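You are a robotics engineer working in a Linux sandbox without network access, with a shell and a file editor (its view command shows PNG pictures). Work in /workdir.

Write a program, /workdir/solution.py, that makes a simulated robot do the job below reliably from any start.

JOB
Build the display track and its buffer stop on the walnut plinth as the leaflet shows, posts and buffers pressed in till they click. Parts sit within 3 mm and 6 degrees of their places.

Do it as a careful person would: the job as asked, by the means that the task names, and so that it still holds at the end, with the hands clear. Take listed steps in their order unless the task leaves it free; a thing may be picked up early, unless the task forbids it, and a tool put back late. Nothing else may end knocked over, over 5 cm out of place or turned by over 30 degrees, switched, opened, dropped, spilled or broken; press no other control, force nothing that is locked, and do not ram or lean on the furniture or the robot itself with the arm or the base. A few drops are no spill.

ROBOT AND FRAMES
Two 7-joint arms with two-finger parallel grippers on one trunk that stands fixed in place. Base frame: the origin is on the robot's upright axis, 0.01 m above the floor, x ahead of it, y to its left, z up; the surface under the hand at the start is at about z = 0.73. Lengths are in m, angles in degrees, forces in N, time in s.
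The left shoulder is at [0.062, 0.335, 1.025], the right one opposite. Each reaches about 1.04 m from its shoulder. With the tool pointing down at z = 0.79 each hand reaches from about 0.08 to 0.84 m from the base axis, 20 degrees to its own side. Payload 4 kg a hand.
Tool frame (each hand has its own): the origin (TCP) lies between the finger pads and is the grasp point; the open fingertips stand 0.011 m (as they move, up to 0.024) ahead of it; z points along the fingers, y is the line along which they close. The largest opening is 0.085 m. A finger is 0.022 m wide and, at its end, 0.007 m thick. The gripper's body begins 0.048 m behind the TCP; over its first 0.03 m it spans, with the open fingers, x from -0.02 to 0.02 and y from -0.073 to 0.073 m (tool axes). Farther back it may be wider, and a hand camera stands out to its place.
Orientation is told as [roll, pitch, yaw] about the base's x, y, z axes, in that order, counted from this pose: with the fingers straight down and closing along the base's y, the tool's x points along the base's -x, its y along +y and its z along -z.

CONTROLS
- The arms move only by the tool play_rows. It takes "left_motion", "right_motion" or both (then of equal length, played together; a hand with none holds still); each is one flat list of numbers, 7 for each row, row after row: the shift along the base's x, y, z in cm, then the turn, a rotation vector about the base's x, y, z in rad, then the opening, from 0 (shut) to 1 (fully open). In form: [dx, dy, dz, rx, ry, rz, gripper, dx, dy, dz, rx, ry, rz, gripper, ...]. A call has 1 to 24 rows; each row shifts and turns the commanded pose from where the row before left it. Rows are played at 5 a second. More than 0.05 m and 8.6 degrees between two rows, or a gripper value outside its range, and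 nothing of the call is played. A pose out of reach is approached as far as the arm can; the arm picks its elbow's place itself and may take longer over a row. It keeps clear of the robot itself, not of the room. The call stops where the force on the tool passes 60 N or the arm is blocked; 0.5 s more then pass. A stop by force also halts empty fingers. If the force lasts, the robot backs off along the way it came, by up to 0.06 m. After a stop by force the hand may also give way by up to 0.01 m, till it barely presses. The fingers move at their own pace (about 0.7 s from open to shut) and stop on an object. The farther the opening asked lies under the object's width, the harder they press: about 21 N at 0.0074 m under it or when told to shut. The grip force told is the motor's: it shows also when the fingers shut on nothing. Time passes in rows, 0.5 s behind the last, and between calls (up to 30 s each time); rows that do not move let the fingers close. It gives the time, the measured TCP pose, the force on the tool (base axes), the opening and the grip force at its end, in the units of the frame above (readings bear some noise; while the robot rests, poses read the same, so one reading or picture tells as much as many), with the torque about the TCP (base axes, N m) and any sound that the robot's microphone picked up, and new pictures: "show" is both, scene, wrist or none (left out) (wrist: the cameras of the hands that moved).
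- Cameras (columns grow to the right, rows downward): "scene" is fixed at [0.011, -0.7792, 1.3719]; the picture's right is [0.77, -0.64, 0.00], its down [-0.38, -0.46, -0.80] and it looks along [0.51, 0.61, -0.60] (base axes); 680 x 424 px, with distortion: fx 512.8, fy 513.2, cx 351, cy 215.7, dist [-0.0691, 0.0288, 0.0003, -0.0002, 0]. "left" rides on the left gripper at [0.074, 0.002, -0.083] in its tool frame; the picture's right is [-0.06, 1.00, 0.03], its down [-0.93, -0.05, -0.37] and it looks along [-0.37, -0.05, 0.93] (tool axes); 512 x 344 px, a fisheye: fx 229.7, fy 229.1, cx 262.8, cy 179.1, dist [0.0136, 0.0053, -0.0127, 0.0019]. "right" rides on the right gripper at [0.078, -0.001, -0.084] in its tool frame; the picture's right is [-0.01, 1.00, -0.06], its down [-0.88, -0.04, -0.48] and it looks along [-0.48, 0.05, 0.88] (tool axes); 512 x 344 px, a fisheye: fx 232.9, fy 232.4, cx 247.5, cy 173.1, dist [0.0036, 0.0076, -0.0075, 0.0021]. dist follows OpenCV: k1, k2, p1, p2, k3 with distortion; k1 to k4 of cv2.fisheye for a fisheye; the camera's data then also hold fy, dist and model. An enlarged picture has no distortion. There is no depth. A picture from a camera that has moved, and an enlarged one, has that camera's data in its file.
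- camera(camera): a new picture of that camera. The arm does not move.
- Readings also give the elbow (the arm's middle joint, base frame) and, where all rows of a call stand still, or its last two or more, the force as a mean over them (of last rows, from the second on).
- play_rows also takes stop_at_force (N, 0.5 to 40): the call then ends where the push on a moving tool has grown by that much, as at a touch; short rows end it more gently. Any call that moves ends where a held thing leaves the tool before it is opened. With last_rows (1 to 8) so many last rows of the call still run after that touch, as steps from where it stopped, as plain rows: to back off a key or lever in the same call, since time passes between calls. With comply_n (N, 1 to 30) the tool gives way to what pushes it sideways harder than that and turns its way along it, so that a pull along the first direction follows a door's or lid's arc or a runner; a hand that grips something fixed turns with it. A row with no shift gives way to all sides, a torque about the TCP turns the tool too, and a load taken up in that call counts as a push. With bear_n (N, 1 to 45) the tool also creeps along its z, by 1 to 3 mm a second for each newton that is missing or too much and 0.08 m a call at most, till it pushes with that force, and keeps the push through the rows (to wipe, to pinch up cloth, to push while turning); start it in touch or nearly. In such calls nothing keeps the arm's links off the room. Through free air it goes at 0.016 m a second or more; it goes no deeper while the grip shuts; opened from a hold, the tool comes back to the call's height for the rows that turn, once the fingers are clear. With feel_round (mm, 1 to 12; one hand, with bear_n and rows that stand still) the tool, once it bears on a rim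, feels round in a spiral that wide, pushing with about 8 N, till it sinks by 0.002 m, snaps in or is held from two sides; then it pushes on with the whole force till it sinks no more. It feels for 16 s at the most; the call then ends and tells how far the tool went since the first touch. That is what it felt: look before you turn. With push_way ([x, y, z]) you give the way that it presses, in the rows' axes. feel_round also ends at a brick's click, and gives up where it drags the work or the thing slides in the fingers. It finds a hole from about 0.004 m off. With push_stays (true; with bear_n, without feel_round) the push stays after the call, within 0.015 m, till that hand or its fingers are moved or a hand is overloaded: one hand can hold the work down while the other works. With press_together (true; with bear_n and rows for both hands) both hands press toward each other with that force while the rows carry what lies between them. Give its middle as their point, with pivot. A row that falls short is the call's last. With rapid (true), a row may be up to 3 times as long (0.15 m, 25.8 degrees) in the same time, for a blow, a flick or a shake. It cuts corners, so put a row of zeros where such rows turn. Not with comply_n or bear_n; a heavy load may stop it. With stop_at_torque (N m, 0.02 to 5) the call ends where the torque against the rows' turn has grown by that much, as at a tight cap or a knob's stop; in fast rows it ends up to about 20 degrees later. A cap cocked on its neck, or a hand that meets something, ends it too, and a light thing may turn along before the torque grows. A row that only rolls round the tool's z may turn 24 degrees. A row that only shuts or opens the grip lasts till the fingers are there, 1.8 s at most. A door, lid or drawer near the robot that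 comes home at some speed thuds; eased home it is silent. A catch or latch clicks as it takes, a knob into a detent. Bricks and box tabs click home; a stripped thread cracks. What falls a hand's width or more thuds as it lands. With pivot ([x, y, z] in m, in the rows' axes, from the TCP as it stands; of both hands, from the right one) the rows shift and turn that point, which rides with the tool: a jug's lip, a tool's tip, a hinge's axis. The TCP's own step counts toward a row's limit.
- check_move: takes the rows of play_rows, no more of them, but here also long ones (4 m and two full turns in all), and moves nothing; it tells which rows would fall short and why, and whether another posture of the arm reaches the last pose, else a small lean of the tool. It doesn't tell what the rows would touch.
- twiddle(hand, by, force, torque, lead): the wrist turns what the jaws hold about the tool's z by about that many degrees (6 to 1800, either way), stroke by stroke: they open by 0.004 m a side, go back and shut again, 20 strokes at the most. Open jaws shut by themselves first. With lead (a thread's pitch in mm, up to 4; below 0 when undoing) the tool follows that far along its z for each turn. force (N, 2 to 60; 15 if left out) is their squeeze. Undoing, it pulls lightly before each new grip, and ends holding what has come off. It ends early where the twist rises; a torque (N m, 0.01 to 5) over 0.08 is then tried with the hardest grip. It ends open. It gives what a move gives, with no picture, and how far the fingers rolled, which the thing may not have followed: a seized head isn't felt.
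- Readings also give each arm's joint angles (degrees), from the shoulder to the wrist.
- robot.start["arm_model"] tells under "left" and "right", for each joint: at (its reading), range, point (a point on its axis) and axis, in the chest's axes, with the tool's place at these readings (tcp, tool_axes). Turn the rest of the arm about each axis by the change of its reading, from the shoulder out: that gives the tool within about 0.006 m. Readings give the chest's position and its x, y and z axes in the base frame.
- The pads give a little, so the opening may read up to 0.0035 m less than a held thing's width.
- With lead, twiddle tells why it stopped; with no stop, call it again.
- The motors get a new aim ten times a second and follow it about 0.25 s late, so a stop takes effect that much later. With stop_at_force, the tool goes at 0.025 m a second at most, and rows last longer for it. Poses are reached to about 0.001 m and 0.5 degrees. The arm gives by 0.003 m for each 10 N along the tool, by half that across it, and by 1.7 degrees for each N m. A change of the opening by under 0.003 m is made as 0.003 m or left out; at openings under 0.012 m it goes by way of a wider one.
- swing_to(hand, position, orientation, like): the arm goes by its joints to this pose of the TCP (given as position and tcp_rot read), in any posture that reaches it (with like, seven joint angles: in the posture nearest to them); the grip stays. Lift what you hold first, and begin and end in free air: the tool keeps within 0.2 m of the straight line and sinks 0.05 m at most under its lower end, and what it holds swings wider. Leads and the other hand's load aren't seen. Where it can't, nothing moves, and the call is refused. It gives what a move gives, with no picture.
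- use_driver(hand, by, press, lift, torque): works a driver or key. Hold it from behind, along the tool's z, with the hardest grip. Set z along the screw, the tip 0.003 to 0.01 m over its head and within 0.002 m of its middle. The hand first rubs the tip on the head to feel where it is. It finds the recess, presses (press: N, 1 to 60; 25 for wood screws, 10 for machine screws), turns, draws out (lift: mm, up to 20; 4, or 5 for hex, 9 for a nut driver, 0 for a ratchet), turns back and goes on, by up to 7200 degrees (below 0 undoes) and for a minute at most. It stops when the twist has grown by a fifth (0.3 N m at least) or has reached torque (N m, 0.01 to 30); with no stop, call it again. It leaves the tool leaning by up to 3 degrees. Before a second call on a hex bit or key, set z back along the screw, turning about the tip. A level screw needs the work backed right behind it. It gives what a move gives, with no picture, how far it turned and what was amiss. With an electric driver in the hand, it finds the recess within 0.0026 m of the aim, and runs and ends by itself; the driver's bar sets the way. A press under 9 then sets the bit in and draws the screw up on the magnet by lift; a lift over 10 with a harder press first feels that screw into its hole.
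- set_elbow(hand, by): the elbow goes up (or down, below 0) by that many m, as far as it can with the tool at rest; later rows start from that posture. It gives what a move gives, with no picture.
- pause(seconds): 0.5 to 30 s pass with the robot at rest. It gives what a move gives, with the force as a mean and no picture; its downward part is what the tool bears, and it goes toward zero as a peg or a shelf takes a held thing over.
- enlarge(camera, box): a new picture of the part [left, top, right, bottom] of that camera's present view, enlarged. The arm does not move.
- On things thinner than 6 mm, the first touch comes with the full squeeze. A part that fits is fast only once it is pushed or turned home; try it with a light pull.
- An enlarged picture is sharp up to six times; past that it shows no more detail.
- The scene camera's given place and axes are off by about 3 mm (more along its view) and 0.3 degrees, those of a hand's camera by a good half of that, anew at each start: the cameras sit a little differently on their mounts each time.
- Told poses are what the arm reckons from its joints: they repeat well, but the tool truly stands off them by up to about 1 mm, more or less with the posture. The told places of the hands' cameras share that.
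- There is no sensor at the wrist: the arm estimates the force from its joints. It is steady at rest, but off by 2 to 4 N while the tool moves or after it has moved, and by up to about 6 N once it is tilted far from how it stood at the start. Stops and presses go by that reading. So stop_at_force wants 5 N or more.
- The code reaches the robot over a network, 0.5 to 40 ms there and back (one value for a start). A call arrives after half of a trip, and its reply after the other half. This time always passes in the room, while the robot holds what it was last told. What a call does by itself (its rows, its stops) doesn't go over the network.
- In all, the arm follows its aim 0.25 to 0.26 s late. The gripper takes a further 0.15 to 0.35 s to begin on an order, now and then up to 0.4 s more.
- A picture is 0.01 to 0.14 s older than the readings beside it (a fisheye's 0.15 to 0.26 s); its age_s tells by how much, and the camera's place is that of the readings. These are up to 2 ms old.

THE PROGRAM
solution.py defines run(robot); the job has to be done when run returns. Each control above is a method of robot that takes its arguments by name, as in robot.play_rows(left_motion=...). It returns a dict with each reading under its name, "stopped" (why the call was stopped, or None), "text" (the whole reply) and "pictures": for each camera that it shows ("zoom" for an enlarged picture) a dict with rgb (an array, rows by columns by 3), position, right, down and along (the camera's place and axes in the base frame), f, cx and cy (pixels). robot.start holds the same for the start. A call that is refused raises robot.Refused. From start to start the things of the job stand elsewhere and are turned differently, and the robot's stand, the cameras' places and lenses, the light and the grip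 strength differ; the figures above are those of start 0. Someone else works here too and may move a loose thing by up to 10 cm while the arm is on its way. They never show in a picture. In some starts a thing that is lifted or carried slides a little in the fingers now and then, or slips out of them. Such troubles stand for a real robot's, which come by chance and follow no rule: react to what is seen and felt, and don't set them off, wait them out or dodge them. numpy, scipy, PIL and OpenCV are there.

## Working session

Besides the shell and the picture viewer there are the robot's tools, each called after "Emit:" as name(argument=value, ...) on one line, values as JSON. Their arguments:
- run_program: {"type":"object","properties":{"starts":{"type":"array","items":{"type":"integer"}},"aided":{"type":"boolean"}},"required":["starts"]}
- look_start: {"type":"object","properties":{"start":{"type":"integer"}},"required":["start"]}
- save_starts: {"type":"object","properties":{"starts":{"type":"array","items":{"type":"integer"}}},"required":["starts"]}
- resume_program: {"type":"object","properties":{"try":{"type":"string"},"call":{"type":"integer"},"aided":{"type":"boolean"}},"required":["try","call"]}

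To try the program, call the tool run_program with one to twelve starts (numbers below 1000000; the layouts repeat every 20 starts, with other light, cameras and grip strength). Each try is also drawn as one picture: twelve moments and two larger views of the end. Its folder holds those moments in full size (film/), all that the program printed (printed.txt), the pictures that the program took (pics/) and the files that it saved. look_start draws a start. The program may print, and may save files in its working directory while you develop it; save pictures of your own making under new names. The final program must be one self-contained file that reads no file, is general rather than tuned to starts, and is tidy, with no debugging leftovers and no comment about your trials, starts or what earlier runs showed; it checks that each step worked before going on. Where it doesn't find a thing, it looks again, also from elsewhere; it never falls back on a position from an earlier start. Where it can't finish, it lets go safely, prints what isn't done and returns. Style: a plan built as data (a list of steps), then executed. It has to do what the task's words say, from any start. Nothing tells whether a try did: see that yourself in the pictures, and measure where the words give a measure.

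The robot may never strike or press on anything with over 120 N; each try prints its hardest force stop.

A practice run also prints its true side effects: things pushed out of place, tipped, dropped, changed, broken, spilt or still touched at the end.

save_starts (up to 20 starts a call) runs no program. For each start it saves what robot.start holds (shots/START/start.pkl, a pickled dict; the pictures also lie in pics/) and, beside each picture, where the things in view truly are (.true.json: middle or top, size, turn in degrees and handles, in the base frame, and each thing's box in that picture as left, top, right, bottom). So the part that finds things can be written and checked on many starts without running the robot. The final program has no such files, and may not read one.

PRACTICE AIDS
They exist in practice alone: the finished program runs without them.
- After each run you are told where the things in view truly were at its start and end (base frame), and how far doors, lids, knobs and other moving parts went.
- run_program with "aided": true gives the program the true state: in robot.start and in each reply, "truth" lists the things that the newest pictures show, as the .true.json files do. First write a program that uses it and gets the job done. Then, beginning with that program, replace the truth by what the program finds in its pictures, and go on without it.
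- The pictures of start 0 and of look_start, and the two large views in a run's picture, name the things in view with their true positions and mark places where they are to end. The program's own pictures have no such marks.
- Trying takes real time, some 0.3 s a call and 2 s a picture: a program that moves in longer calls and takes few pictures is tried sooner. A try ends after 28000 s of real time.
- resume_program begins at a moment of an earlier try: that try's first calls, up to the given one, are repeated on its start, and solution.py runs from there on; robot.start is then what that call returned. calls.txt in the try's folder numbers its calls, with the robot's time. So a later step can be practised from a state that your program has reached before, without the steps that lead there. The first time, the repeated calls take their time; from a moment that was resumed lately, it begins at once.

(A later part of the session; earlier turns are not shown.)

View /tmp/m.png

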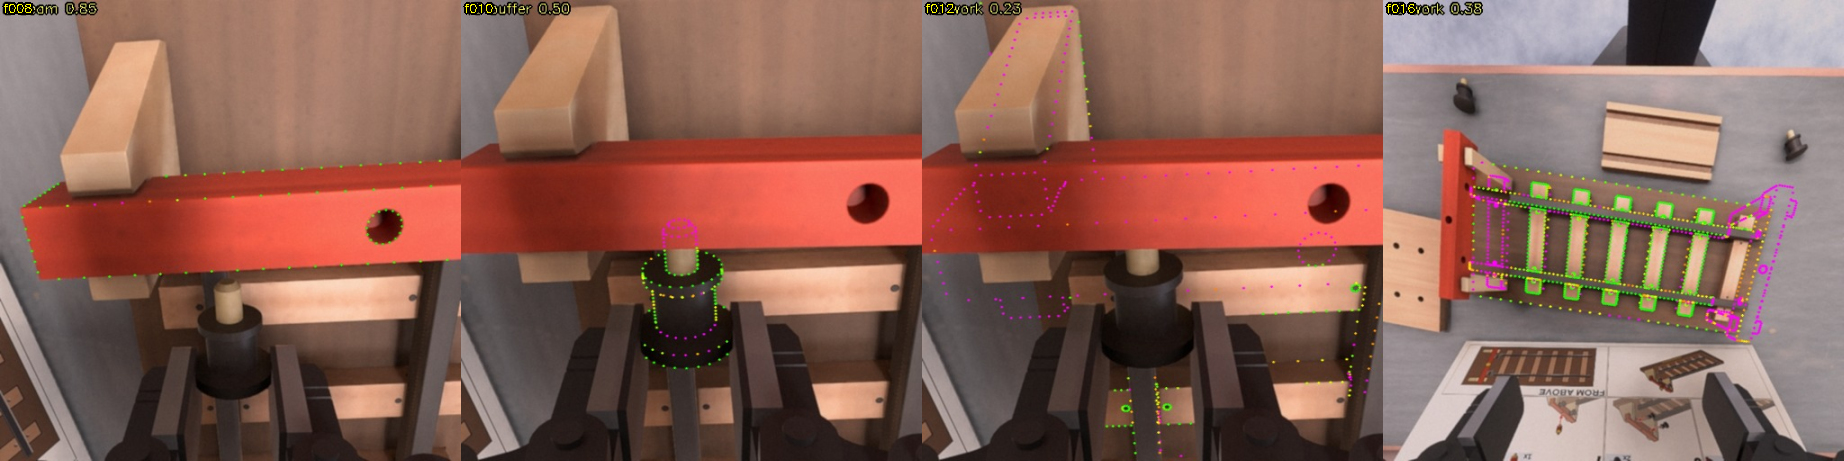

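```bash
cd /workdir && wc -l src/*.py && cat src/70_builder.py
```

```text
   109 src/00_head.py
   255 src/10_shapes.py
   118 src/15_kit.py
   277 src/20_vision.py
   206 src/30_arm.py
   140 src/40_bench.py
   283 src/50_planner.py
   237 src/60_search.py
   189 src/65_scout.py
   371 src/70_builder.py
  2185 total
# --------------------------------------------------------------------------
# Handling parts
# --------------------------------------------------------------------------

def refit(thing, views, doubts, others=(), axes=np.eye(3)):
    """The thing, expected about there, fitted with ever wider doubts until it sits well on its edges; or None."""
    best, bar = None, FAIR_FIT
    for doubt in doubts:
        seen, score = fit(thing, views, doubt, others, axes)
        if score > bar:
            best, bar = seen, score
        if bar > SURE_FIT + 0.08:
            break
        bar += 0.05
    return best


class Handler(Scout):
    """Picks parts up, passes them from hand to hand and sets them down."""

    def close_on(self, arm, tool, width):
        """Reaches to the pose from its stand-off and shuts the jaws on something of that width."""
        opening = arm.jaws
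        arm.move(backed(tool, 30 * MM), rest=1)
        arm.nudge(tool, stop_at_force=8, rest=0)
        if apart(arm.pose, tool)[0] < 3 * MM:
            arm.set_jaws(0)
            if abs(arm.width - width) < 3.5 * MM:
                return
        arm.snags.append(tool)
        self.let_go(arm, opening)
        raise Setback("the fingers did not get hold of the part")

    def let_go(self, arm, opening):
        arm.load = None
        arm.set_jaws(opening)
        arm.move(backed(arm.aim), stride=12 * MM)

    def pick(self, part, hold):
        """Lifts the part; tells whether it did, or only found it shifted."""
        arm = hold.arm
        self.park(self.other(arm))
        arm.set_jaws(hold.opening)
        self.travel(arm, backed(hold.tool(part.pose)))
        view = arm.look(around(part.corners, 8 * MM))
        seen = refit(part, [view], [spread(np.array([2, 2, 1]), 1.5), spread(5, 6)], self.bench.things(but=part))
        if seen is None:
            self.bench.lose(part)
            return False
        shift, degrees = apart(part.pose, seen.pose)
        part.pose = seen.pose
        if shift > 4 * MM or degrees > 6:
            return False
        self.close_on(arm, hold.tool(part.pose), hold.grasp.width)
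        self.bench.loose.remove(part)
        arm.load = part.at(inverse(arm.pose) @ part.pose @ hold.spin)
        arm.move(shifted(arm.aim, 12 * MM * Z), shifted(arm.aim, STAND_OFF * Z), stride=10 * MM, rest=0)
        return True

    def see_load(self, arm, view=None):
        """Measures how the load sits between the pads."""
        view = view or arm.look(around(arm.carried(arm.pose)[0].corners, 8 * MM))
        pose, doubt = arm.pose, spread if KINDS[arm.load.kind].round else sliding
        part = refit(arm.carried(pose)[0], [view], [doubt(1, 2), doubt(4, 5), doubt(6, 15)], axes=pose[:3, [2, 0, 1]])
        if part is None:
            arm.play([np.zeros(6)])
            raise Setback(f"the {arm.load.kind} sits askew in the fingers")
        arm.load = part.at(inverse(pose) @ part.pose)

    def hand_over(self, transfer):
        giver, taker, grasp = transfer.pick.arm, transfer.put.arm, transfer.put.grasp
        taker.set_jaws(grasp.width + 16 * MM)
        self.travel(giver, transfer.meeting @ inverse(giver.load.pose))
        self.travel(taker, backed(transfer.meeting @ grasp.tool))
        self.see_load(giver)
        part = giver.carried(giver.pose)[0]
        part = refit(part, [taker.look(part.corners)], [spread(1.5, 1.5)], giver.body(giver.pose, giver.width)) or part
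        self.close_on(taker, part.pose @ grasp.tool, grasp.width)
        taker.load = part.at(inverse(taker.pose) @ part.pose)
        self.let_go(giver, giver.width + 12 * MM)
        self.park(giver)

    def set_down(self, arm, pose):
        """Lowers the load to about that pose, until it touches the table, and lets go."""
        tool = pose @ inverse(arm.load.pose)
        self.travel(arm, shifted(tool, STAND_OFF * Z))
        arm.nudge(shifted(tool, -10 * MM * Z), stride=3 * MM, stop_at_force=6, rest=0)
        self.bench.lose(arm.carried(arm.pose)[0])
        self.let_go(arm, arm.width + 14 * MM)

    def unload(self, arm):
        """Sets the load down at a free spot, whichever way up it is held."""
        part, room, options = arm.carried(arm.pose)[0], self.bench.room(), []
        for (rank, spot), yaw in itertools.product(enumerate(self.bench.free_spots(part)), range(-150, 181, 30)):
            shift = spot - np.r_[part.middle[:2], part.corners[:, 2].min()]
            tool = shifted(turned(arm.pose, Z, yaw, part.middle), shift)
            if room.gap(arm, shifted(tool, 8 * MM * Z), arm.width + 14 * MM, arm.load) > 2 * MM:
                options.append((20 * rank + 0.1 * abs(yaw) + strain(arm, [tool, backed(tool)]), tool @ arm.load.pose))
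        self.park(self.other(arm))
        self.set_down(arm, *cheapest(options, f"there is no room for the {part.kind}"))

    def poke(self, arms, point):
        """Brings the shut fingertips of one of the arms to just above a point; gives that arm."""
        arm, tool = plan_poke(arms, self.bench.room() if arms[1:] else self.room_for(arms[0]), point)
        if arms[1:]:
            self.park(self.other(arm))
        arm.set_jaws(0)
        self.travel(arm, shifted(tool, 25 * MM * Z))
        arm.nudge(shifted(tool, 4 * MM * Z), rest=1)
        return arm

    def drag(self, part):
        """Slides a part that the jaws cannot get round into the open, with the fingertips on its top."""
        shift = plan_drag(self.bench, part)
        skin = apply(part.pose, part.shape.skin(2 * MM))
        top = skin[np.argmax(skin[:, 2] - 0.5 * np.linalg.norm((skin - part.middle - 4 * MM * unit(shift))[:, :2], axis=1))]
        arm = self.poke(self.arms, top)
        arm.move(shifted(arm.aim, -10 * MM * Z), stride=1.5 * MM, stop_at_force=5, rest=0)
        arm.move(shifted(arm.aim, -1.5 * MM * Z), shifted(arm.aim, shift - 1.5 * MM * Z), stride=4 * MM, stop_at_force=18)
        arm.move(shifted(arm.aim, STAND_OFF * Z))
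        self.bench.lose(part)

    def fetch(self, kind, seat, putters):
        """Gets a part into one of the putters' hands, held so that it can go into the seat; gives that hold."""
        bench = self.bench
        for _ in range(6):
            parts = self.find_parts(kind)
            strays = [part for part in parts if bench.plinth.distance(part.corners - 15 * MM * Z).min() < 0]
            parts = strays[:1] or parts
            transfer = (TransferPlanner(bench, self.arms, putters, parts, seat, EASY_LEAN).best()
                        or TransferPlanner(bench, self.arms, putters, parts, seat, STEEP_LEAN).best())
            plan_note(transfer, parts, seat)
            if transfer is None:
                self.drag(parts[0])
            elif self.pick(transfer.part, transfer.pick):
                if transfer.meeting is not None:
                    self.hand_over(transfer)
                if transfer.stopover is None:
                    return transfer.put
                self.see_load(transfer.put.arm)
                self.set_down(transfer.put.arm, transfer.stopover @ transfer.put.spin)
        raise Setback(f"no {kind} could be taken the right way")

    def free_hands(self):
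        """Brings both hands up and empties them."""
        for arm in self.arms:
            with suppress(Setback):
                arm.play([np.zeros(6)])
            if arm.dropped:
                self.bench.lose(arm.dropped)
                arm.dropped = None
                arm.set_jaws(arm.width + 12 * MM)
            if self.room_for(arm).gap(arm, arm.pose, arm.width, arm.load) < 15 * MM:
                arm.move(shifted(arm.aim, STAND_OFF * Z), stride=10 * MM)
        for arm in self.arms:
            if arm.load:
                self.unload(arm)


# --------------------------------------------------------------------------
# Building
# --------------------------------------------------------------------------

TRIES = 6
TOLERANCE = 2.3 * MM


class Builder(Handler):
    """Does the leaflet's steps."""

    def clicked(self):
        return any(arm.clicks for arm in self.arms)

    def watch(self, arm, step):
        """Measures the load, if any, and the work round the step's seat in one picture."""
        bench = self.bench
        seated = bench.seated(step)
        corners = np.vstack([thing.corners for thing in (seated, *arm.carried(arm.pose))])
        view = arm.look(np.vstack([around(corners, 12 * MM), around(seated.place, (42 if step.into else 65) * MM)]))
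        if arm.load:
            self.see_load(arm, view)
        screens = bench.loose + (arm.carried(arm.pose) or [seated])
        work = refit(bench.work(but=step.name), [view], [sliding(2, 0.7), sliding(6, 2)], screens)
        if work is None:
            raise Setback("the plinth is no longer where it was")
        bench.plinth.pose = work.pose
        if step.into:
            name = step.into.name
            screens += [bench.part(other) for other in bench.built if other != name]
            bench.mount(name, refit(bench.part(name), [view], [spread(0.7, 0.7)], screens) or bench.part(name))
        return view

    def brace(self, arm):
        """Holds the plinth down by its first sleeper, so that it cannot slide."""
        self.poke([arm], apply(self.bench.part(PLAN[0].name).pose, SLEEPER_TOP * self.bench.scale))
        arm.move(shifted(arm.aim, -4 * MM * Z), rest=6, bear_n=25, push_stays=True)

    def wiggle(self, arm, way, radius, roundness):
        """Bears lightly along the way and spirals across it, so that the load finds its seat."""
        sideways = self.bench.plinth.pose[:3, 1]
        base, centre = shifted(arm.aim, 2 * MM * way), arm.carried(arm.pose)[0].place
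        poses = []
        for share in np.linspace(0, 1, 23):
            offset = np.cos(17 * share) * sideways + roundness * np.sin(17 * share) * np.cross(way, sideways)
            twist = 0.4 * roundness * radius / MM * np.sin(10 * share)
            poses.append(shifted(turned(base, way, twist, centre), radius * np.sqrt(share) * offset))
        arm.move(*poses, base, rest=0)

    def insert(self, step, hold):
        """Brings the load into its seat and lets go; a part that clicks goes in far enough to stay by itself."""
        arm, bench = hold.arm, self.bench
        depth = step.depth * MM * bench.scale
        enough = depth - 2 * MM if step.clicks else 1.5 * MM
        firm = float(np.clip(0.45 * arm.grip, 10, 20))

        def goal(short):
            return shifted(bench.seat(step) @ hold.spin @ inverse(arm.load.pose), -short * bench.way(step))

        def advance(short, **options):
            arm.nudge(goal(short), bench.seat(step)[:3, 3] - short * bench.way(step), **options)
            note("lined", short * 1000, step_between(goal(0) @ arm.load.pose, arm.pose @ arm.load.pose) * 1000)

        def missing():
            return step_between(arm.pose, goal(0))[:3] @ bench.way(step)

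        def push(force):
            arm.move(shifted(arm.aim, (missing() + 2 * MM + force * 0.3 * MM) * bench.way(step)),
                     stride=2 * MM, stop_at_force=force, rest=0)
            note("missing", missing() * 1000)

        def enter():
            arm.move(goal(depth + 7 * MM), stride=10 * MM)
            self.watch(arm, step)
            for gap in (4, 2):
                advance(depth + gap * MM, rest=1)
            for radius in (0, 1.3 * MM, 2.4 * MM):
                if radius:
                    self.wiggle(arm, bench.way(step), radius, roundness=missing() > depth / 2)
                push(7)
                if step.clicks and not self.clicked():
                    push(firm)
                if step.way is X:
                    self.watch(arm, step)
                if missing() < enough or self.clicked():
                    return True
            arm.move(shifted(arm.aim, (missing() - depth - 3 * MM) * bench.way(step)), stride=5 * MM, rest=0)
            return False

        self.travel(arm, shifted(goal(depth + 7 * MM), 18 * MM * Z))
        if step.way is X:
            self.brace(self.other(arm))
        self.watch(arm, step)
        for hand in self.arms:
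            hand.clicks = 0
        if not any(enter() for _ in range(4)):
            raise Setback(f"the {step.kind} does not go into its seat")
        bench.mount(step.name, bench.seated(step))
        self.let_go(arm, hold.opening)
        if step.way is X:
            self.let_go(self.other(arm), 0)

    def press(self, step, force):
        """Presses a post home with the shut fingertips."""
        arm = self.poke(self.arms, apply(self.bench.part(step.name).pose, POST_TOP * self.bench.scale))
        arm.move(shifted(arm.aim, -28 * MM * Z), stride=2 * MM, stop_at_force=force, rest=0)
        arm.move(shifted(arm.aim, 30 * MM * Z))

    def squeeze(self, step, braced):
        """Presses a buffer home by shutting the jaws on its head and the back of the beam.

        With the plinth braced, the hand pushes as well.
        """
        bench, arm = self.bench, self.putters(step)[0]
        endwise = [grasp for grasp in grasps(step.kind, bench.scale) if abs(grasp.tool[2, 1]) > 0.9]
        options = holds(arm, bench.room(), bench.seat(step), endwise, (24,), step.kind, EASY_LEAN).values()
        hold, = cheapest([(hold.cost, hold) for hold in options], "no hand can reach the buffer")
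        arm.set_jaws(hold.opening)
        self.travel(arm, backed(hold.tool(bench.seat(step))))
        if braced:
            self.brace(self.other(arm))
        self.watch(arm, step)
        tool = shifted(hold.tool(bench.seat(step)), 2 * MM * bench.way(step))
        arm.move(backed(tool, 25 * MM), rest=1)
        if arm.nudge(tool, stop_at_force=8, rest=0):
            arm.set_jaws(0)
            if braced and not self.clicked():
                arm.move(shifted(arm.aim, 6 * MM * bench.way(step)), stride=MM, stop_at_force=25, rest=0)
        self.let_go(arm, hold.opening)
        if braced:
            self.let_go(self.other(arm), 0)

    def putters(self, step):
        """The arms that may set the part in. A level push leaves only the one on the buffer stop's side."""
        return [arm for arm in self.arms if step.way is not X or arm.side * self.bench.plinth.pose[1, 0] > 0]

    def check(self, step):
        """Looks at the step's part, from more sides if in doubt; gives how far it has yet to be pressed.

        A part that is not in its seat counts as loose again.
        """
        bench, views = self.bench, []
        arm = min(self.arms, key=lambda arm: apart(arm.pose, bench.seat(step))[0])
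        near = apart(arm.pose, bench.seat(step))[0] < 0.16 and not step.slides
        for line in [None] * bool(near) + list(SIGHT_LINES[[0, 4]]):
            if line is not None:
                arm = self.go_look(bench.seat(step)[:3, 3], 0.85 * line)
            views.append(self.watch(arm, step))
            others = [bench.plinth, *bench.loose, *(bench.part(name) for name in bench.built if name != step.name)]
            part, score = best_fit(fit(bench.seated(step, short * MM), views, spread(*doubt), others)
                                   for short in (range(0, 9, 2) if step.clicks and not self.clicked() else [0])
                                   for doubt in ((1, 1), (3, 3))[:len(views) + step.slides])
            gaps = bench.seated(step).corners - part.corners
            short = np.mean(gaps @ bench.way(step)) * step.clicks
            off = np.linalg.norm(gaps - short * bench.way(step), axis=1).max()
            note("seen", step.name, ps(inverse(bench.seat(step)) @ part.pose), f"short {short * 1000:.1f} off {off * 1000:.1f}")
            if score > FAIR_FIT and off < TOLERANCE + abs(short) / 3:
                slide = apply(inverse(bench.seat(step)), part.place) * X * step.slides
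                bench.mount(step.name, part.at(bench.seated(step, short * (not self.clicked())).pose @ frame(slide)))
                return short
        del bench.built[step.name]
        bench.lose(part)
        if score > FAIR_FIT:
            bench.loose.append(part)
        raise Setback(f"the {step.kind} is not in its seat")

    def attempt(self, step):
        if step.name not in self.bench.built:
            self.insert(step, self.fetch(step.kind, self.bench.seat(step), self.putters(step)))
        short = self.check(step)
        for hard in (False, True):
            if step.clicks and not self.clicked():
                if step.way is X:
                    self.squeeze(step, braced=hard)
                else:
                    self.press(step, force=40 if hard else 25)
                short = self.check(step)
        if not self.clicked() and short > 0.8 * MM:
            raise Setback(f"the {step.kind} has not clicked home")

    def complete(self, step):
        """Works at a step until it is seen to be done."""
        for retry in range(TRIES):
            try:
                if retry:
                    self.free_hands()
                    self.find_work()
                return self.attempt(step)
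            except Setback as setback:
                print(f"{step.name}: {setback}")
        raise Setback(f"{step.name} failed {TRIES} times")

    def retire(self):
        """Lets go of everything safely and takes both hands away from the work."""
        if self.bench:
            with suppress(Setback):
                self.free_hands()
            for arm in self.arms:
                with suppress(Setback):
                    self.park(arm)


def run(robot):
    builder, to_do = Builder(robot), list(PLAN)
    try:
        builder.survey()
        while to_do:
            builder.complete(to_do[0])
            del to_do[0]
    except Setback as setback:
        print(f"Stopped: {setback}. Not done: {', '.join(step.name for step in to_do)}.")
    builder.retire()
```

```bash
cd /workdir && cat src/00_head.py src/10_shapes.py src/15_kit.py
```

```text
"""Builds the display track and its buffer stop on the walnut plinth.

The hand cameras find every part by fitting its edges to enlarged pictures.
PLAN lists the leaflet's steps; each one is fetched, fitted and then checked.
"""
import itertools
from collections import Counter
from contextlib import suppress
from dataclasses import dataclass, field, replace
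from functools import lru_cache, partial

import cv2
import numpy as np
from scipy.linalg import eigvalsh
from scipy.spatial import ConvexHull
from scipy.spatial.distance import cdist
from scipy.spatial.transform import Rotation
from scipy.stats import qmc

MM = 0.001
HANDS = ("left", "right")
X, Y, Z = np.eye(3)


class Setback(Exception):
    """One attempt at a step did not work; the step may be tried again."""


# --------------------------------------------------------------------------
# Poses: 4 x 4 matrices, lengths in metres, angles in degrees
# --------------------------------------------------------------------------

def frame(place=(0, 0, 0), axes=np.eye(3)):
    pose = np.eye(4)
    pose[:3, :3], pose[:3, 3] = axes, place
    return pose


def turn(axis, degrees):
    return frame(axes=Rotation.from_rotvec(np.radians(degrees) * unit(axis)).as_matrix())


def unit(vector):
    return vector / (np.linalg.norm(vector, axis=-1, keepdims=True) + 1e-12)


def inverse(pose):
    return frame(-pose[:3, :3].T @ pose[:3, 3], pose[:3, :3].T)


def apply(pose, points):
    return points @ pose[:3, :3].T + pose[:3, 3]


def shifted(pose, shift):
    return frame(pose[:3, 3] + shift, pose[:3, :3])


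def turned(pose, axis, degrees, about=None):
    """The pose turned about a base-frame axis through a point (its own origin by default)."""
    about = pose[:3, 3] if about is None else about
    return frame(about) @ turn(axis, degrees) @ frame(-about) @ pose


def stepped(pose, step):
    """The pose after a step: a shift and a rotation vector, both in base axes."""
    return frame(pose[:3, 3] + step[:3], Rotation.from_rotvec(step[3:6]).as_matrix() @ pose[:3, :3])


def step_between(start, end):
    spin = Rotation.from_matrix(end[:3, :3] @ start[:3, :3].T).as_rotvec()
    return np.r_[end[:3, 3] - start[:3, 3], spin]


def apart(a, b):
    """Distance and angle between two poses."""
    step = step_between(a, b)
    return np.linalg.norm(step[:3]), np.degrees(np.linalg.norm(step[3:]))


def angle(a, b):
    return np.degrees(np.arccos(np.clip(unit(a) @ unit(b), -1, 1)))


def heading(vector):
    return np.degrees(np.arctan2(vector[1], vector[0]))


def spread(shift, degrees):
    """Uncertainty of a pose along and about the base axes, from mm and degrees."""
    return np.r_[np.ones(3) * shift * MM, np.ones(3) * np.radians(degrees)]


def sliding(shift, degrees):
    """Uncertainty of a pose that can only slide and turn on a plane across the third axis."""
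    return spread(np.array([shift, shift, 0.6]), np.array([0.3, 0.3, degrees]))


def around(points, margin):
    return np.vstack([points + side * margin for side in (X, -X, Y, -Y)])


def thinned(rows, count):
    return np.asarray(rows)[np.linspace(0, len(rows) - 1, min(count, len(rows))).astype(int)]


FINGERS_DOWN = frame(axes=np.diag([-1.0, 1.0, -1.0]))


# --------------------------------------------------------------------------
# Shapes: drawn in mm at the kit's nominal size, then scaled
# --------------------------------------------------------------------------

class Shape:
    """A solid made of convex pieces, with the edges that a camera can see on it."""

    def __init__(self, scale=1.0, spacing=2.5):
        self.size = scale * MM
        self.spacing = spacing
        self.pieces = []
        self.planes = []
        self.points = np.zeros((0, 3))
        self.tangents = np.zeros((0, 3))
        self.flanks = []

    @property
    def corners(self):
        return np.vstack(self.pieces)

    def solid(self, corners):
        corners = np.array(corners, float) * self.size
        self.pieces.append(corners)
        self.planes.append(np.unique(ConvexHull(corners).equations.round(7), axis=0))
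        return self

    def _mark(self, points, tangents):
        self.points = np.vstack([self.points, points * self.size])
        self.tangents = np.vstack([self.tangents, unit(tangents)])
        return self

    def line(self, a, b):
        a, b = np.array(a, float), np.array(b, float)
        count = int(max(2, round(2 * np.sqrt(np.linalg.norm(b - a) / self.spacing) ** 1.3)))
        along = (np.arange(count)[:, None] + 0.75) / (count + 0.5)
        return self._mark(a + along * (b - a), np.tile(b - a, (count, 1)))

    def loop(self, corners):
        for a, b in zip(corners, corners[1:] + corners[:1]):
            self.line(a, b)
        return self

    def ring(self, centre, radius, across=(X, Y), count=12):
        phase = np.linspace(0, 2 * np.pi, count, endpoint=False)[:, None]
        u, v = across
        return self._mark(np.array(centre) + radius * (np.cos(phase) * u + np.sin(phase) * v),
                          np.cos(phase) * v - np.sin(phase) * u)

    def block(self, xs, ys, zs):
        return self.solid(list(itertools.product(xs, ys, zs)))

    def cut(self, outline, thickness):
        """The edges of a board of that thickness (along y) with that (x, z) outline."""
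        half = thickness / 2
        for y in (-half, half):
            self.loop([(x, y, z) for x, z in outline])
        for x, z in outline:
            self.line((x, -half, z), (x, half, z))
        return self

    def board(self, length, width, zs):
        x, (low, high) = length / 2, zs
        self.block((-x, x), (-width / 2, width / 2), zs)
        return self.cut([(-x, low), (x, low), (x, high), (-x, high)], width)

    def lathe(self, profile, x=0.0):
        """A turned solid along z from (radius, z) pairs."""
        phase = np.linspace(0, 2 * np.pi, 16, endpoint=False)
        for radius, z in profile:
            self.ring((x, 0, z), radius, count=int(8 + 2 * radius))
        for (r0, z0), (r1, z1) in zip(profile, profile[1:]):
            if z1 > z0:
                self.solid([(x + r * np.cos(p), r * np.sin(p), z)
                            for r, z in ((r0, z0), (r1, z1)) for p in phase])
            if r0 == r1:
                heights = np.linspace(z0 + 0.6, z1 - 0.6, int(2 + z1 - z0))
                self.flanks.append((x * self.size, r0 * self.size, heights * self.size))
        return self

    def edges(self, eye):
        """Edge points and tangents, with the outlines of round pieces as seen from the eye."""
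        points, tangents = [self.points], [self.tangents]
        for x, radius, heights in self.flanks:
            away = np.hypot(eye[0] - x, eye[1])
            if away > 2 * radius:
                for side in (-1, 1):
                    phase = np.arctan2(eye[1], eye[0] - x) + side * np.arccos(radius / away)
                    foot = np.array([x + radius * np.cos(phase), radius * np.sin(phase), 0])
                    points.append(foot + heights[:, None] * Z)
                    tangents.append(np.tile(Z, (len(heights), 1)))
        return np.vstack(points), np.vstack(tangents)

    def hides(self, points, eye, swell):
        """Which points the solid, swollen by that much, hides from the eye."""
        hidden = np.zeros(len(points), bool)
        ends, corners = np.vstack([points, eye]), self.corners
        if np.any(ends.min(axis=0) > corners.max(axis=0) + swell) or np.any(ends.max(axis=0) < corners.min(axis=0) - swell):
            return hidden
        for planes in self.planes:
            here = points @ planes[:, :3].T + planes[:, 3] - swell
            there = planes[:, :3] @ eye + planes[:, 3] - swell
            crossing = here / (here - there + 1e-15)
            enter = np.where(here > 0, np.where(there > 0, 2, crossing), 0).max(axis=1)
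            leave = np.where((here <= 0) & (there > 0), crossing, 1).min(axis=1)
            hidden |= enter < leave
        return hidden

    def distance(self, points):
        """A lower bound on each point's distance from the solid; negative inside."""
        return np.min([(points @ p[:, :3].T + p[:, 3]).max(axis=-1) for p in self.planes], axis=0)

    @lru_cache(maxsize=None)
    def skin(self, pitch):
        """Points all over the surface, about a pitch apart."""
        cloud = []
        for corners in self.pieces:
            for a, b, c in corners[ConvexHull(corners).simplices]:
                count = int(max(np.linalg.norm([a - b, b - c, c - a], axis=1)) / pitch) + 1
                i, j = np.array([(i, j) for i in range(count + 1) for j in range(count + 1 - i)]).T
                cloud.append(a + np.outer(i / count, b - a) + np.outer(j / count, c - a))
        cloud = np.vstack([self.corners] + cloud)
        return cloud[np.unique(np.floor(cloud / pitch), axis=0, return_index=True)[1]]

    @lru_cache(maxsize=None)
    def core(self):
        """Points spread evenly through the inside."""
        low, high = self.corners.min(axis=0), self.corners.max(axis=0)
        cloud = low + qmc.Halton(3, scramble=False).random(1000) * (high - low)
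        return cloud[self.distance(cloud) < -1.5 * MM][:48]


POCKETS = (-140, -96, -52, -8, 36, 80)
POCKET_DEPTH = 4.7
POST_TOP, SLEEPER_TOP = np.array([(1, 0, 66), (0, 0, 8)]) * MM
TABLE = Shape().block((0, 490), (0, 2000), (-200, 0))
CORNERS = ((-1, -1), (1, -1), (1, 1), (-1, 1))
PEG = [(2, -9), (3, -7.8), (3, 0)]


@lru_cache(maxsize=None)
def plinth_shape(scale):
    shape = Shape(scale, 6).board(340, 140, (-20, 0))
    for x in POCKETS:
        shape.loop([(x + a * 8.4, b * 56.4, 0) for a, b in CORNERS])
    for x, y in itertools.product((120, 148), (-52, 52)):
        shape.ring((x, y, 0), 3.15)
    return shape


def sleeper_shape(scale):
    shape = Shape(scale).block((-56, 56), (-8, 8), (-8, 2))
    for xs in ((-56, -40.2), (-31.8, 31.8), (40.2, 56)):
        shape.block(xs, (-8, 8), (-8, 8))
    half = [(56, -8), (56, 8), (40.2, 8), (39.3, 2), (32.7, 2), (31.8, 8)]
    shape.cut(half + [(-x, z) for x, z in half[::-1]], 16)
    for x in (-43, -29, 29, 43):
        shape.ring((x, 0, 8.1), 1.2, count=10)
    return shape


def rail_shape(scale):
    """The lower edge of the head does not show from above, so it is drawn a little under it."""
    shape = Shape(scale, 1.5).board(264, 6, (-9, 4)).block((-132, 132), (-4, 4), (4, 9))
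    top, under = ([(132 * a, y * b, z) for a, b in CORNERS] for y, z in ((4, 9), (3.6, 4)))
    for corner in top:
        shape.line(corner, corner - 5 * Z)
    return shape.loop(top).loop(under)


def post_shape(scale):
    shape = Shape(scale)
    for outline in ([(-24, 0), (24, 0), (24, 11), (9.8, 52), (-24, 52)],
                    [(-24, 0), (-17.3, 0), (-17.3, 66), (-24, 66)],
                    [(-2.7, 11), (24, 11), (5, 66), (-2.7, 66)]):
        shape.solid([(x, y, z) for x, z in outline for y in (-6, 6)])
    shape.cut([(-24, 0), (24, 0), (24, 11), (5, 66), (-2.7, 66), (-2.7, 52),
               (-17.3, 52), (-17.3, 66), (-24, 66)], 12)
    return shape.lathe(PEG, -14).lathe(PEG, 14)


def beam_shape(scale):
    shape = Shape(scale).block((-66, 66), (-7, 7), (-7, 11))
    for xs in ((-66, -58.3), (-45.7, 45.7), (58.3, 66)):
        shape.block(xs, (-7, 7), (-11, 11))
    half = [(66, 11), (66, -11), (58.3, -11), (58.3, -7), (45.7, -7), (45.7, -11)]
    shape.cut(half + [(-x, z) for x, z in half[::-1]], 14)
    for x in (-30, 30):
        shape.ring((x, 7, 0), 3.2, (X, Z), 16)
    return shape.ring((0, 0, 11), 3.2, count=16)


def buffer_shape(scale):
    return Shape(scale).lathe(PEG + [(7.5, 0), (7.5, 2), (6, 3), (6, 12), (10, 13), (10, 16), (7, 17.5)])


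def lantern_shape(scale):
    shape = Shape(scale).lathe(PEG + [(7, 0), (7, 19), (2.5, 24), (2.5, 28)])
    return shape.ring((0, 0, 6), 7, count=22).ring((0, 0, 15), 7, count=22)


def holder_shape(scale):
    shape = Shape(scale, 5).board(130, 130, (-16, 0))
    for y in (-50, 0, 50):
        shape.ring((42, y, 0), 3.4)
    return shape


def rest_shape(scale):
    shape = Shape(scale).block((-60, 60), (-29, 29), (-12, -6))
    for near, far in ((-29, -22.5), (-15.5, 15.5), (22.5, 29)):
        shape.block((-60, 60), (near, far), (-12, 0))
        for x in (-60, 60):
            shape.line((x, near, 0), (x, far, 0))
    for y in (-29, 29):
        shape.line((-60, y, 0), (60, y, 0))
    return shape.loop([(-60, -29, -12), (60, -29, -12), (60, 29, -12), (-60, 29, -12)])


def leaflet_shape(scale):
    """The leaning board and its stand; the origin is the middle of its foot, x points behind it."""
    shape = Shape(scale, 4).line((0, -200, 3), (0, 200, 3))
    for y in (-200, 200):
        shape.line((0, y, 3), (134, y, 253))
    return shape.solid([(x, y, z) for x, z in ((0, 0), (0, 3), (142, 268), (184, 0)) for y in (-200, 200)])


def wrist_shape(camera):
    """The gripper's body, the wrist and both cameras on it, with room to spare."""
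    shape = Shape().lathe([(50, -365), (50, -190), (43, -150), (43, -95)])
    shape.block((-60, -28), (-23, 23), (-126, -77)).block((30, 85), (-50, 50), (-175, -128))
    x, y, z = camera / MM
    return shape.block((35, x + 28), (y - 21, y + 21), (z - 45, z + 9))


@lru_cache(maxsize=None)
def finger_shape(opening):
    """The palm, the fingers and their links in the tool frame, at an opening in whole mm."""
    shape, gap, tip = Shape(), opening / 2, fingertip(opening * MM) / MM
    knuckle = 64 + min(10, 0.17 * opening)
    shape.solid([(x, y * side, z) for x in (-23, 23) for y, z in ((25, -46), (46, -80), (46, -96)) for side in (-1, 1)])
    for side in (-1, 1):
        shape.block((-11, 11), (side * gap, side * (gap + 7)), (tip - 38, tip))
        shape.block((-8, 8), (side * (gap + 6), side * (gap + 13.5)), (tip - 42, tip - 6))
        shape.solid([(x, side * y, z) for x in (-18, 18) for y, z in
                     ((gap + 1, tip - 38), (gap + 13, tip - 38), (7, -84), (19, -84))])
        shape.solid([(x, side * y, z) for x in (-15, 15) for y, z in
                     ((gap + 10, tip - 39), (gap + 30, tip - 45), (knuckle, tip - 89), (knuckle, tip - 97), (30, -84))])
    return shape


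def fingertip(opening):
    """How far the fingertips stand ahead of the TCP at that opening."""
    return np.sqrt(0.0572 ** 2 - (opening / 2 - 0.0055) ** 2) - 0.0329


# --------------------------------------------------------------------------
# The kit: how each kind of part can lie and be held, and the leaflet's steps
# --------------------------------------------------------------------------

@dataclass(frozen=True, eq=False)
class Pinch:
    """A way to hold a part, in its own frame and in mm: the jaws close along an axis, on one of the spots."""
    axis: np.ndarray
    width: float
    spots: list
    bites: tuple


@dataclass(frozen=True, eq=False)
class Kind:
    """A kind of thing, that many mm long. It can rest with any of its ups on top.

    It is the same after each of its spins about its own z, and looks much the same from above after its turns.
    """
    shape: object
    length: float
    ups: list
    spins: tuple
    turns: tuple
    pinches: list = ()

    @property
    def round(self):
        return self.spins is ANY

    def doubt(self, rise, tilt):
        """How uncertain a first sighting is, along the thing, across it and upward."""
        swing = min(12, 500 / self.length)
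        return spread(np.array([3 + self.length / 40, 3.5, rise]), np.array([tilt, min(tilt, swing), swing]))


def along(xs, z):
    return [(x, 0, z) for x in xs]


NONE, HALF, QUARTER, ANY = (tuple(range(0, 360, step)) for step in (360, 180, 90, 30))
KINDS = {
    "plinth": Kind(plinth_shape, 340, [Z], NONE, HALF),
    "holder": Kind(holder_shape, 130, [Z], NONE, QUARTER),
    "post": Kind(post_shape, 75, [Y, -Y, X], NONE, ANY,
                 [Pinch(Y, 12, [(-2, 0, 44), (-4, 0, 14)], (12, 6)),
                  Pinch(X, 48, [(0, 0, 6)], (3,))]),
    "beam": Kind(beam_shape, 132, [Y, -Y, Z, -Z], NONE, HALF,
                 [Pinch(Y, 14, along((0, -14, 14, -28, 28), 0), (8, 4, 0)),
                  Pinch(Z, 22, along((0, -22, 22, -36, 36), 0), (4.5, 2, -1))]),
    "sleeper": Kind(sleeper_shape, 112, [Z, Y, -Y, -Z], HALF, NONE,
                    [Pinch(Y, 16, along((0, 14, 28, 44), 0), (5, 1, -2, -4)),
                     Pinch(Z, 16, along((0, 16, 46), 0), (5, 2))]),
    "rest": Kind(rest_shape, 120, [Z], HALF, NONE),
    "rail": Kind(rail_shape, 264, [Z, Y, -Y, -Z], HALF, NONE,
                 [Pinch(Y, 8, along((0, 22, 44), 0), (5, 1, -2)),
                  Pinch(Z, 18, along((0, 30, 44), 0), (2,))]),
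    "lantern": Kind(lantern_shape, 37, [Z, X], ANY, ANY,
                    [Pinch(Y, 14, [(0, 0, 12), (0, 0, 17)], (9, 4.5, 0, -4)),
                     Pinch(Z, 37, along((0, 6), 9.5), (4.5, 2))]),
    "buffer": Kind(buffer_shape, 26, [unit(X + 0.2 * Z), -Z], ANY, ANY,
                   [Pinch(Y, 20, [(0, 0, 20), (0, 0, 21.5), (0, 0, 14.5)], (6.5, 4.5, 2)),
                    Pinch(Z, 26.5, along((0, 6), 4.25), (6, 3)),
                    Pinch(Y, 15, [(0, 0, -1)], (6, 4))]),
}

# Where the kit's own stands keep parts, in mm.
SLOTS = {
    "post": ("holder", [frame((-28, y, 0)) for y in (-28, 28)]),
    "rail": ("rest", [frame((0, y, 3)) for y in (-19, 19)]),
}

# Colours against the table's, as logarithms: brightness, red to green, green to blue; then their scatter.
TINTS = {
    "table": ((0, 0, 0), (0.2, 0.04, 0.05)),
    "trim": ((0.1, 0.22, 0.25), (0.3, 0.09, 0.11)),
    "plinth": ((-0.3, 0.29, 0.19), (0.35, 0.08, 0.08)),
    "holder": ((0.05, 0.2, 0.32), (0.3, 0.08, 0.09)),
    "rest": ((0.05, 0.2, 0.3), (0.3, 0.08, 0.09)),
    "sleeper": ((0.15, 0.2, 0.17), (0.3, 0.07, 0.06)),
    "rail": ((-0.5, 0.08, 0.04), (0.28, 0.05, 0.06)),
    "post": ((0.1, 0.12, 0.2), (0.3, 0.06, 0.07)),
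    "beam": ((-0.3, 0.7, 0.2), (0.3, 0.17, 0.16)),
    "buffer": ((-0.8, 0.07, 0.04), (0.35, 0.06, 0.07)),
    "lantern": ((-0.5, 0.5, 0.7), (0.45, 0.35, 0.3)),
}


@dataclass(frozen=True, eq=False)
class Step:
    """A part and its seat on the plinth (mm; x points to the buffer stop), entered along way by depth.

    Some parts click home, some sit in another part, and some are free to slide along their seat.
    """
    name: str
    kind: str
    seat: np.ndarray
    way: np.ndarray
    depth: float
    clicks: bool = False
    into: "Step" = None
    slides: bool = False


RAIL_HEIGHT = 19 - POCKET_DEPTH
BEAM = Step("beam", "beam", frame((124, 0, 59)) @ turn(Z, 90), -Z, 18)
PLAN = [
    *(Step(f"sleeper {n}", "sleeper", frame((x, 0, 8 - POCKET_DEPTH)) @ turn(Z, 90), -Z, POCKET_DEPTH)
      for n, x in enumerate(POCKETS, 1)),
    *(Step(f"rail {n}", "rail", frame((-28.5, y, RAIL_HEIGHT)), -Z, 6, slides=True) for n, y in enumerate((36, -36), 1)),
    *(Step(f"post {n}", "post", frame((134, y, 0)), -Z, 9, clicks=True) for n, y in enumerate((52, -52), 1)),
    BEAM,
    *(Step(f"buffer {n}", "buffer", frame((117, y, 59)) @ turn(Y, -90), X, 9, clicks=True, into=BEAM)
      for n, y in enumerate((30, -30), 1)),
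    Step("lantern", "lantern", frame((124, 0, 70)), -Z, 9, into=BEAM),
]
```

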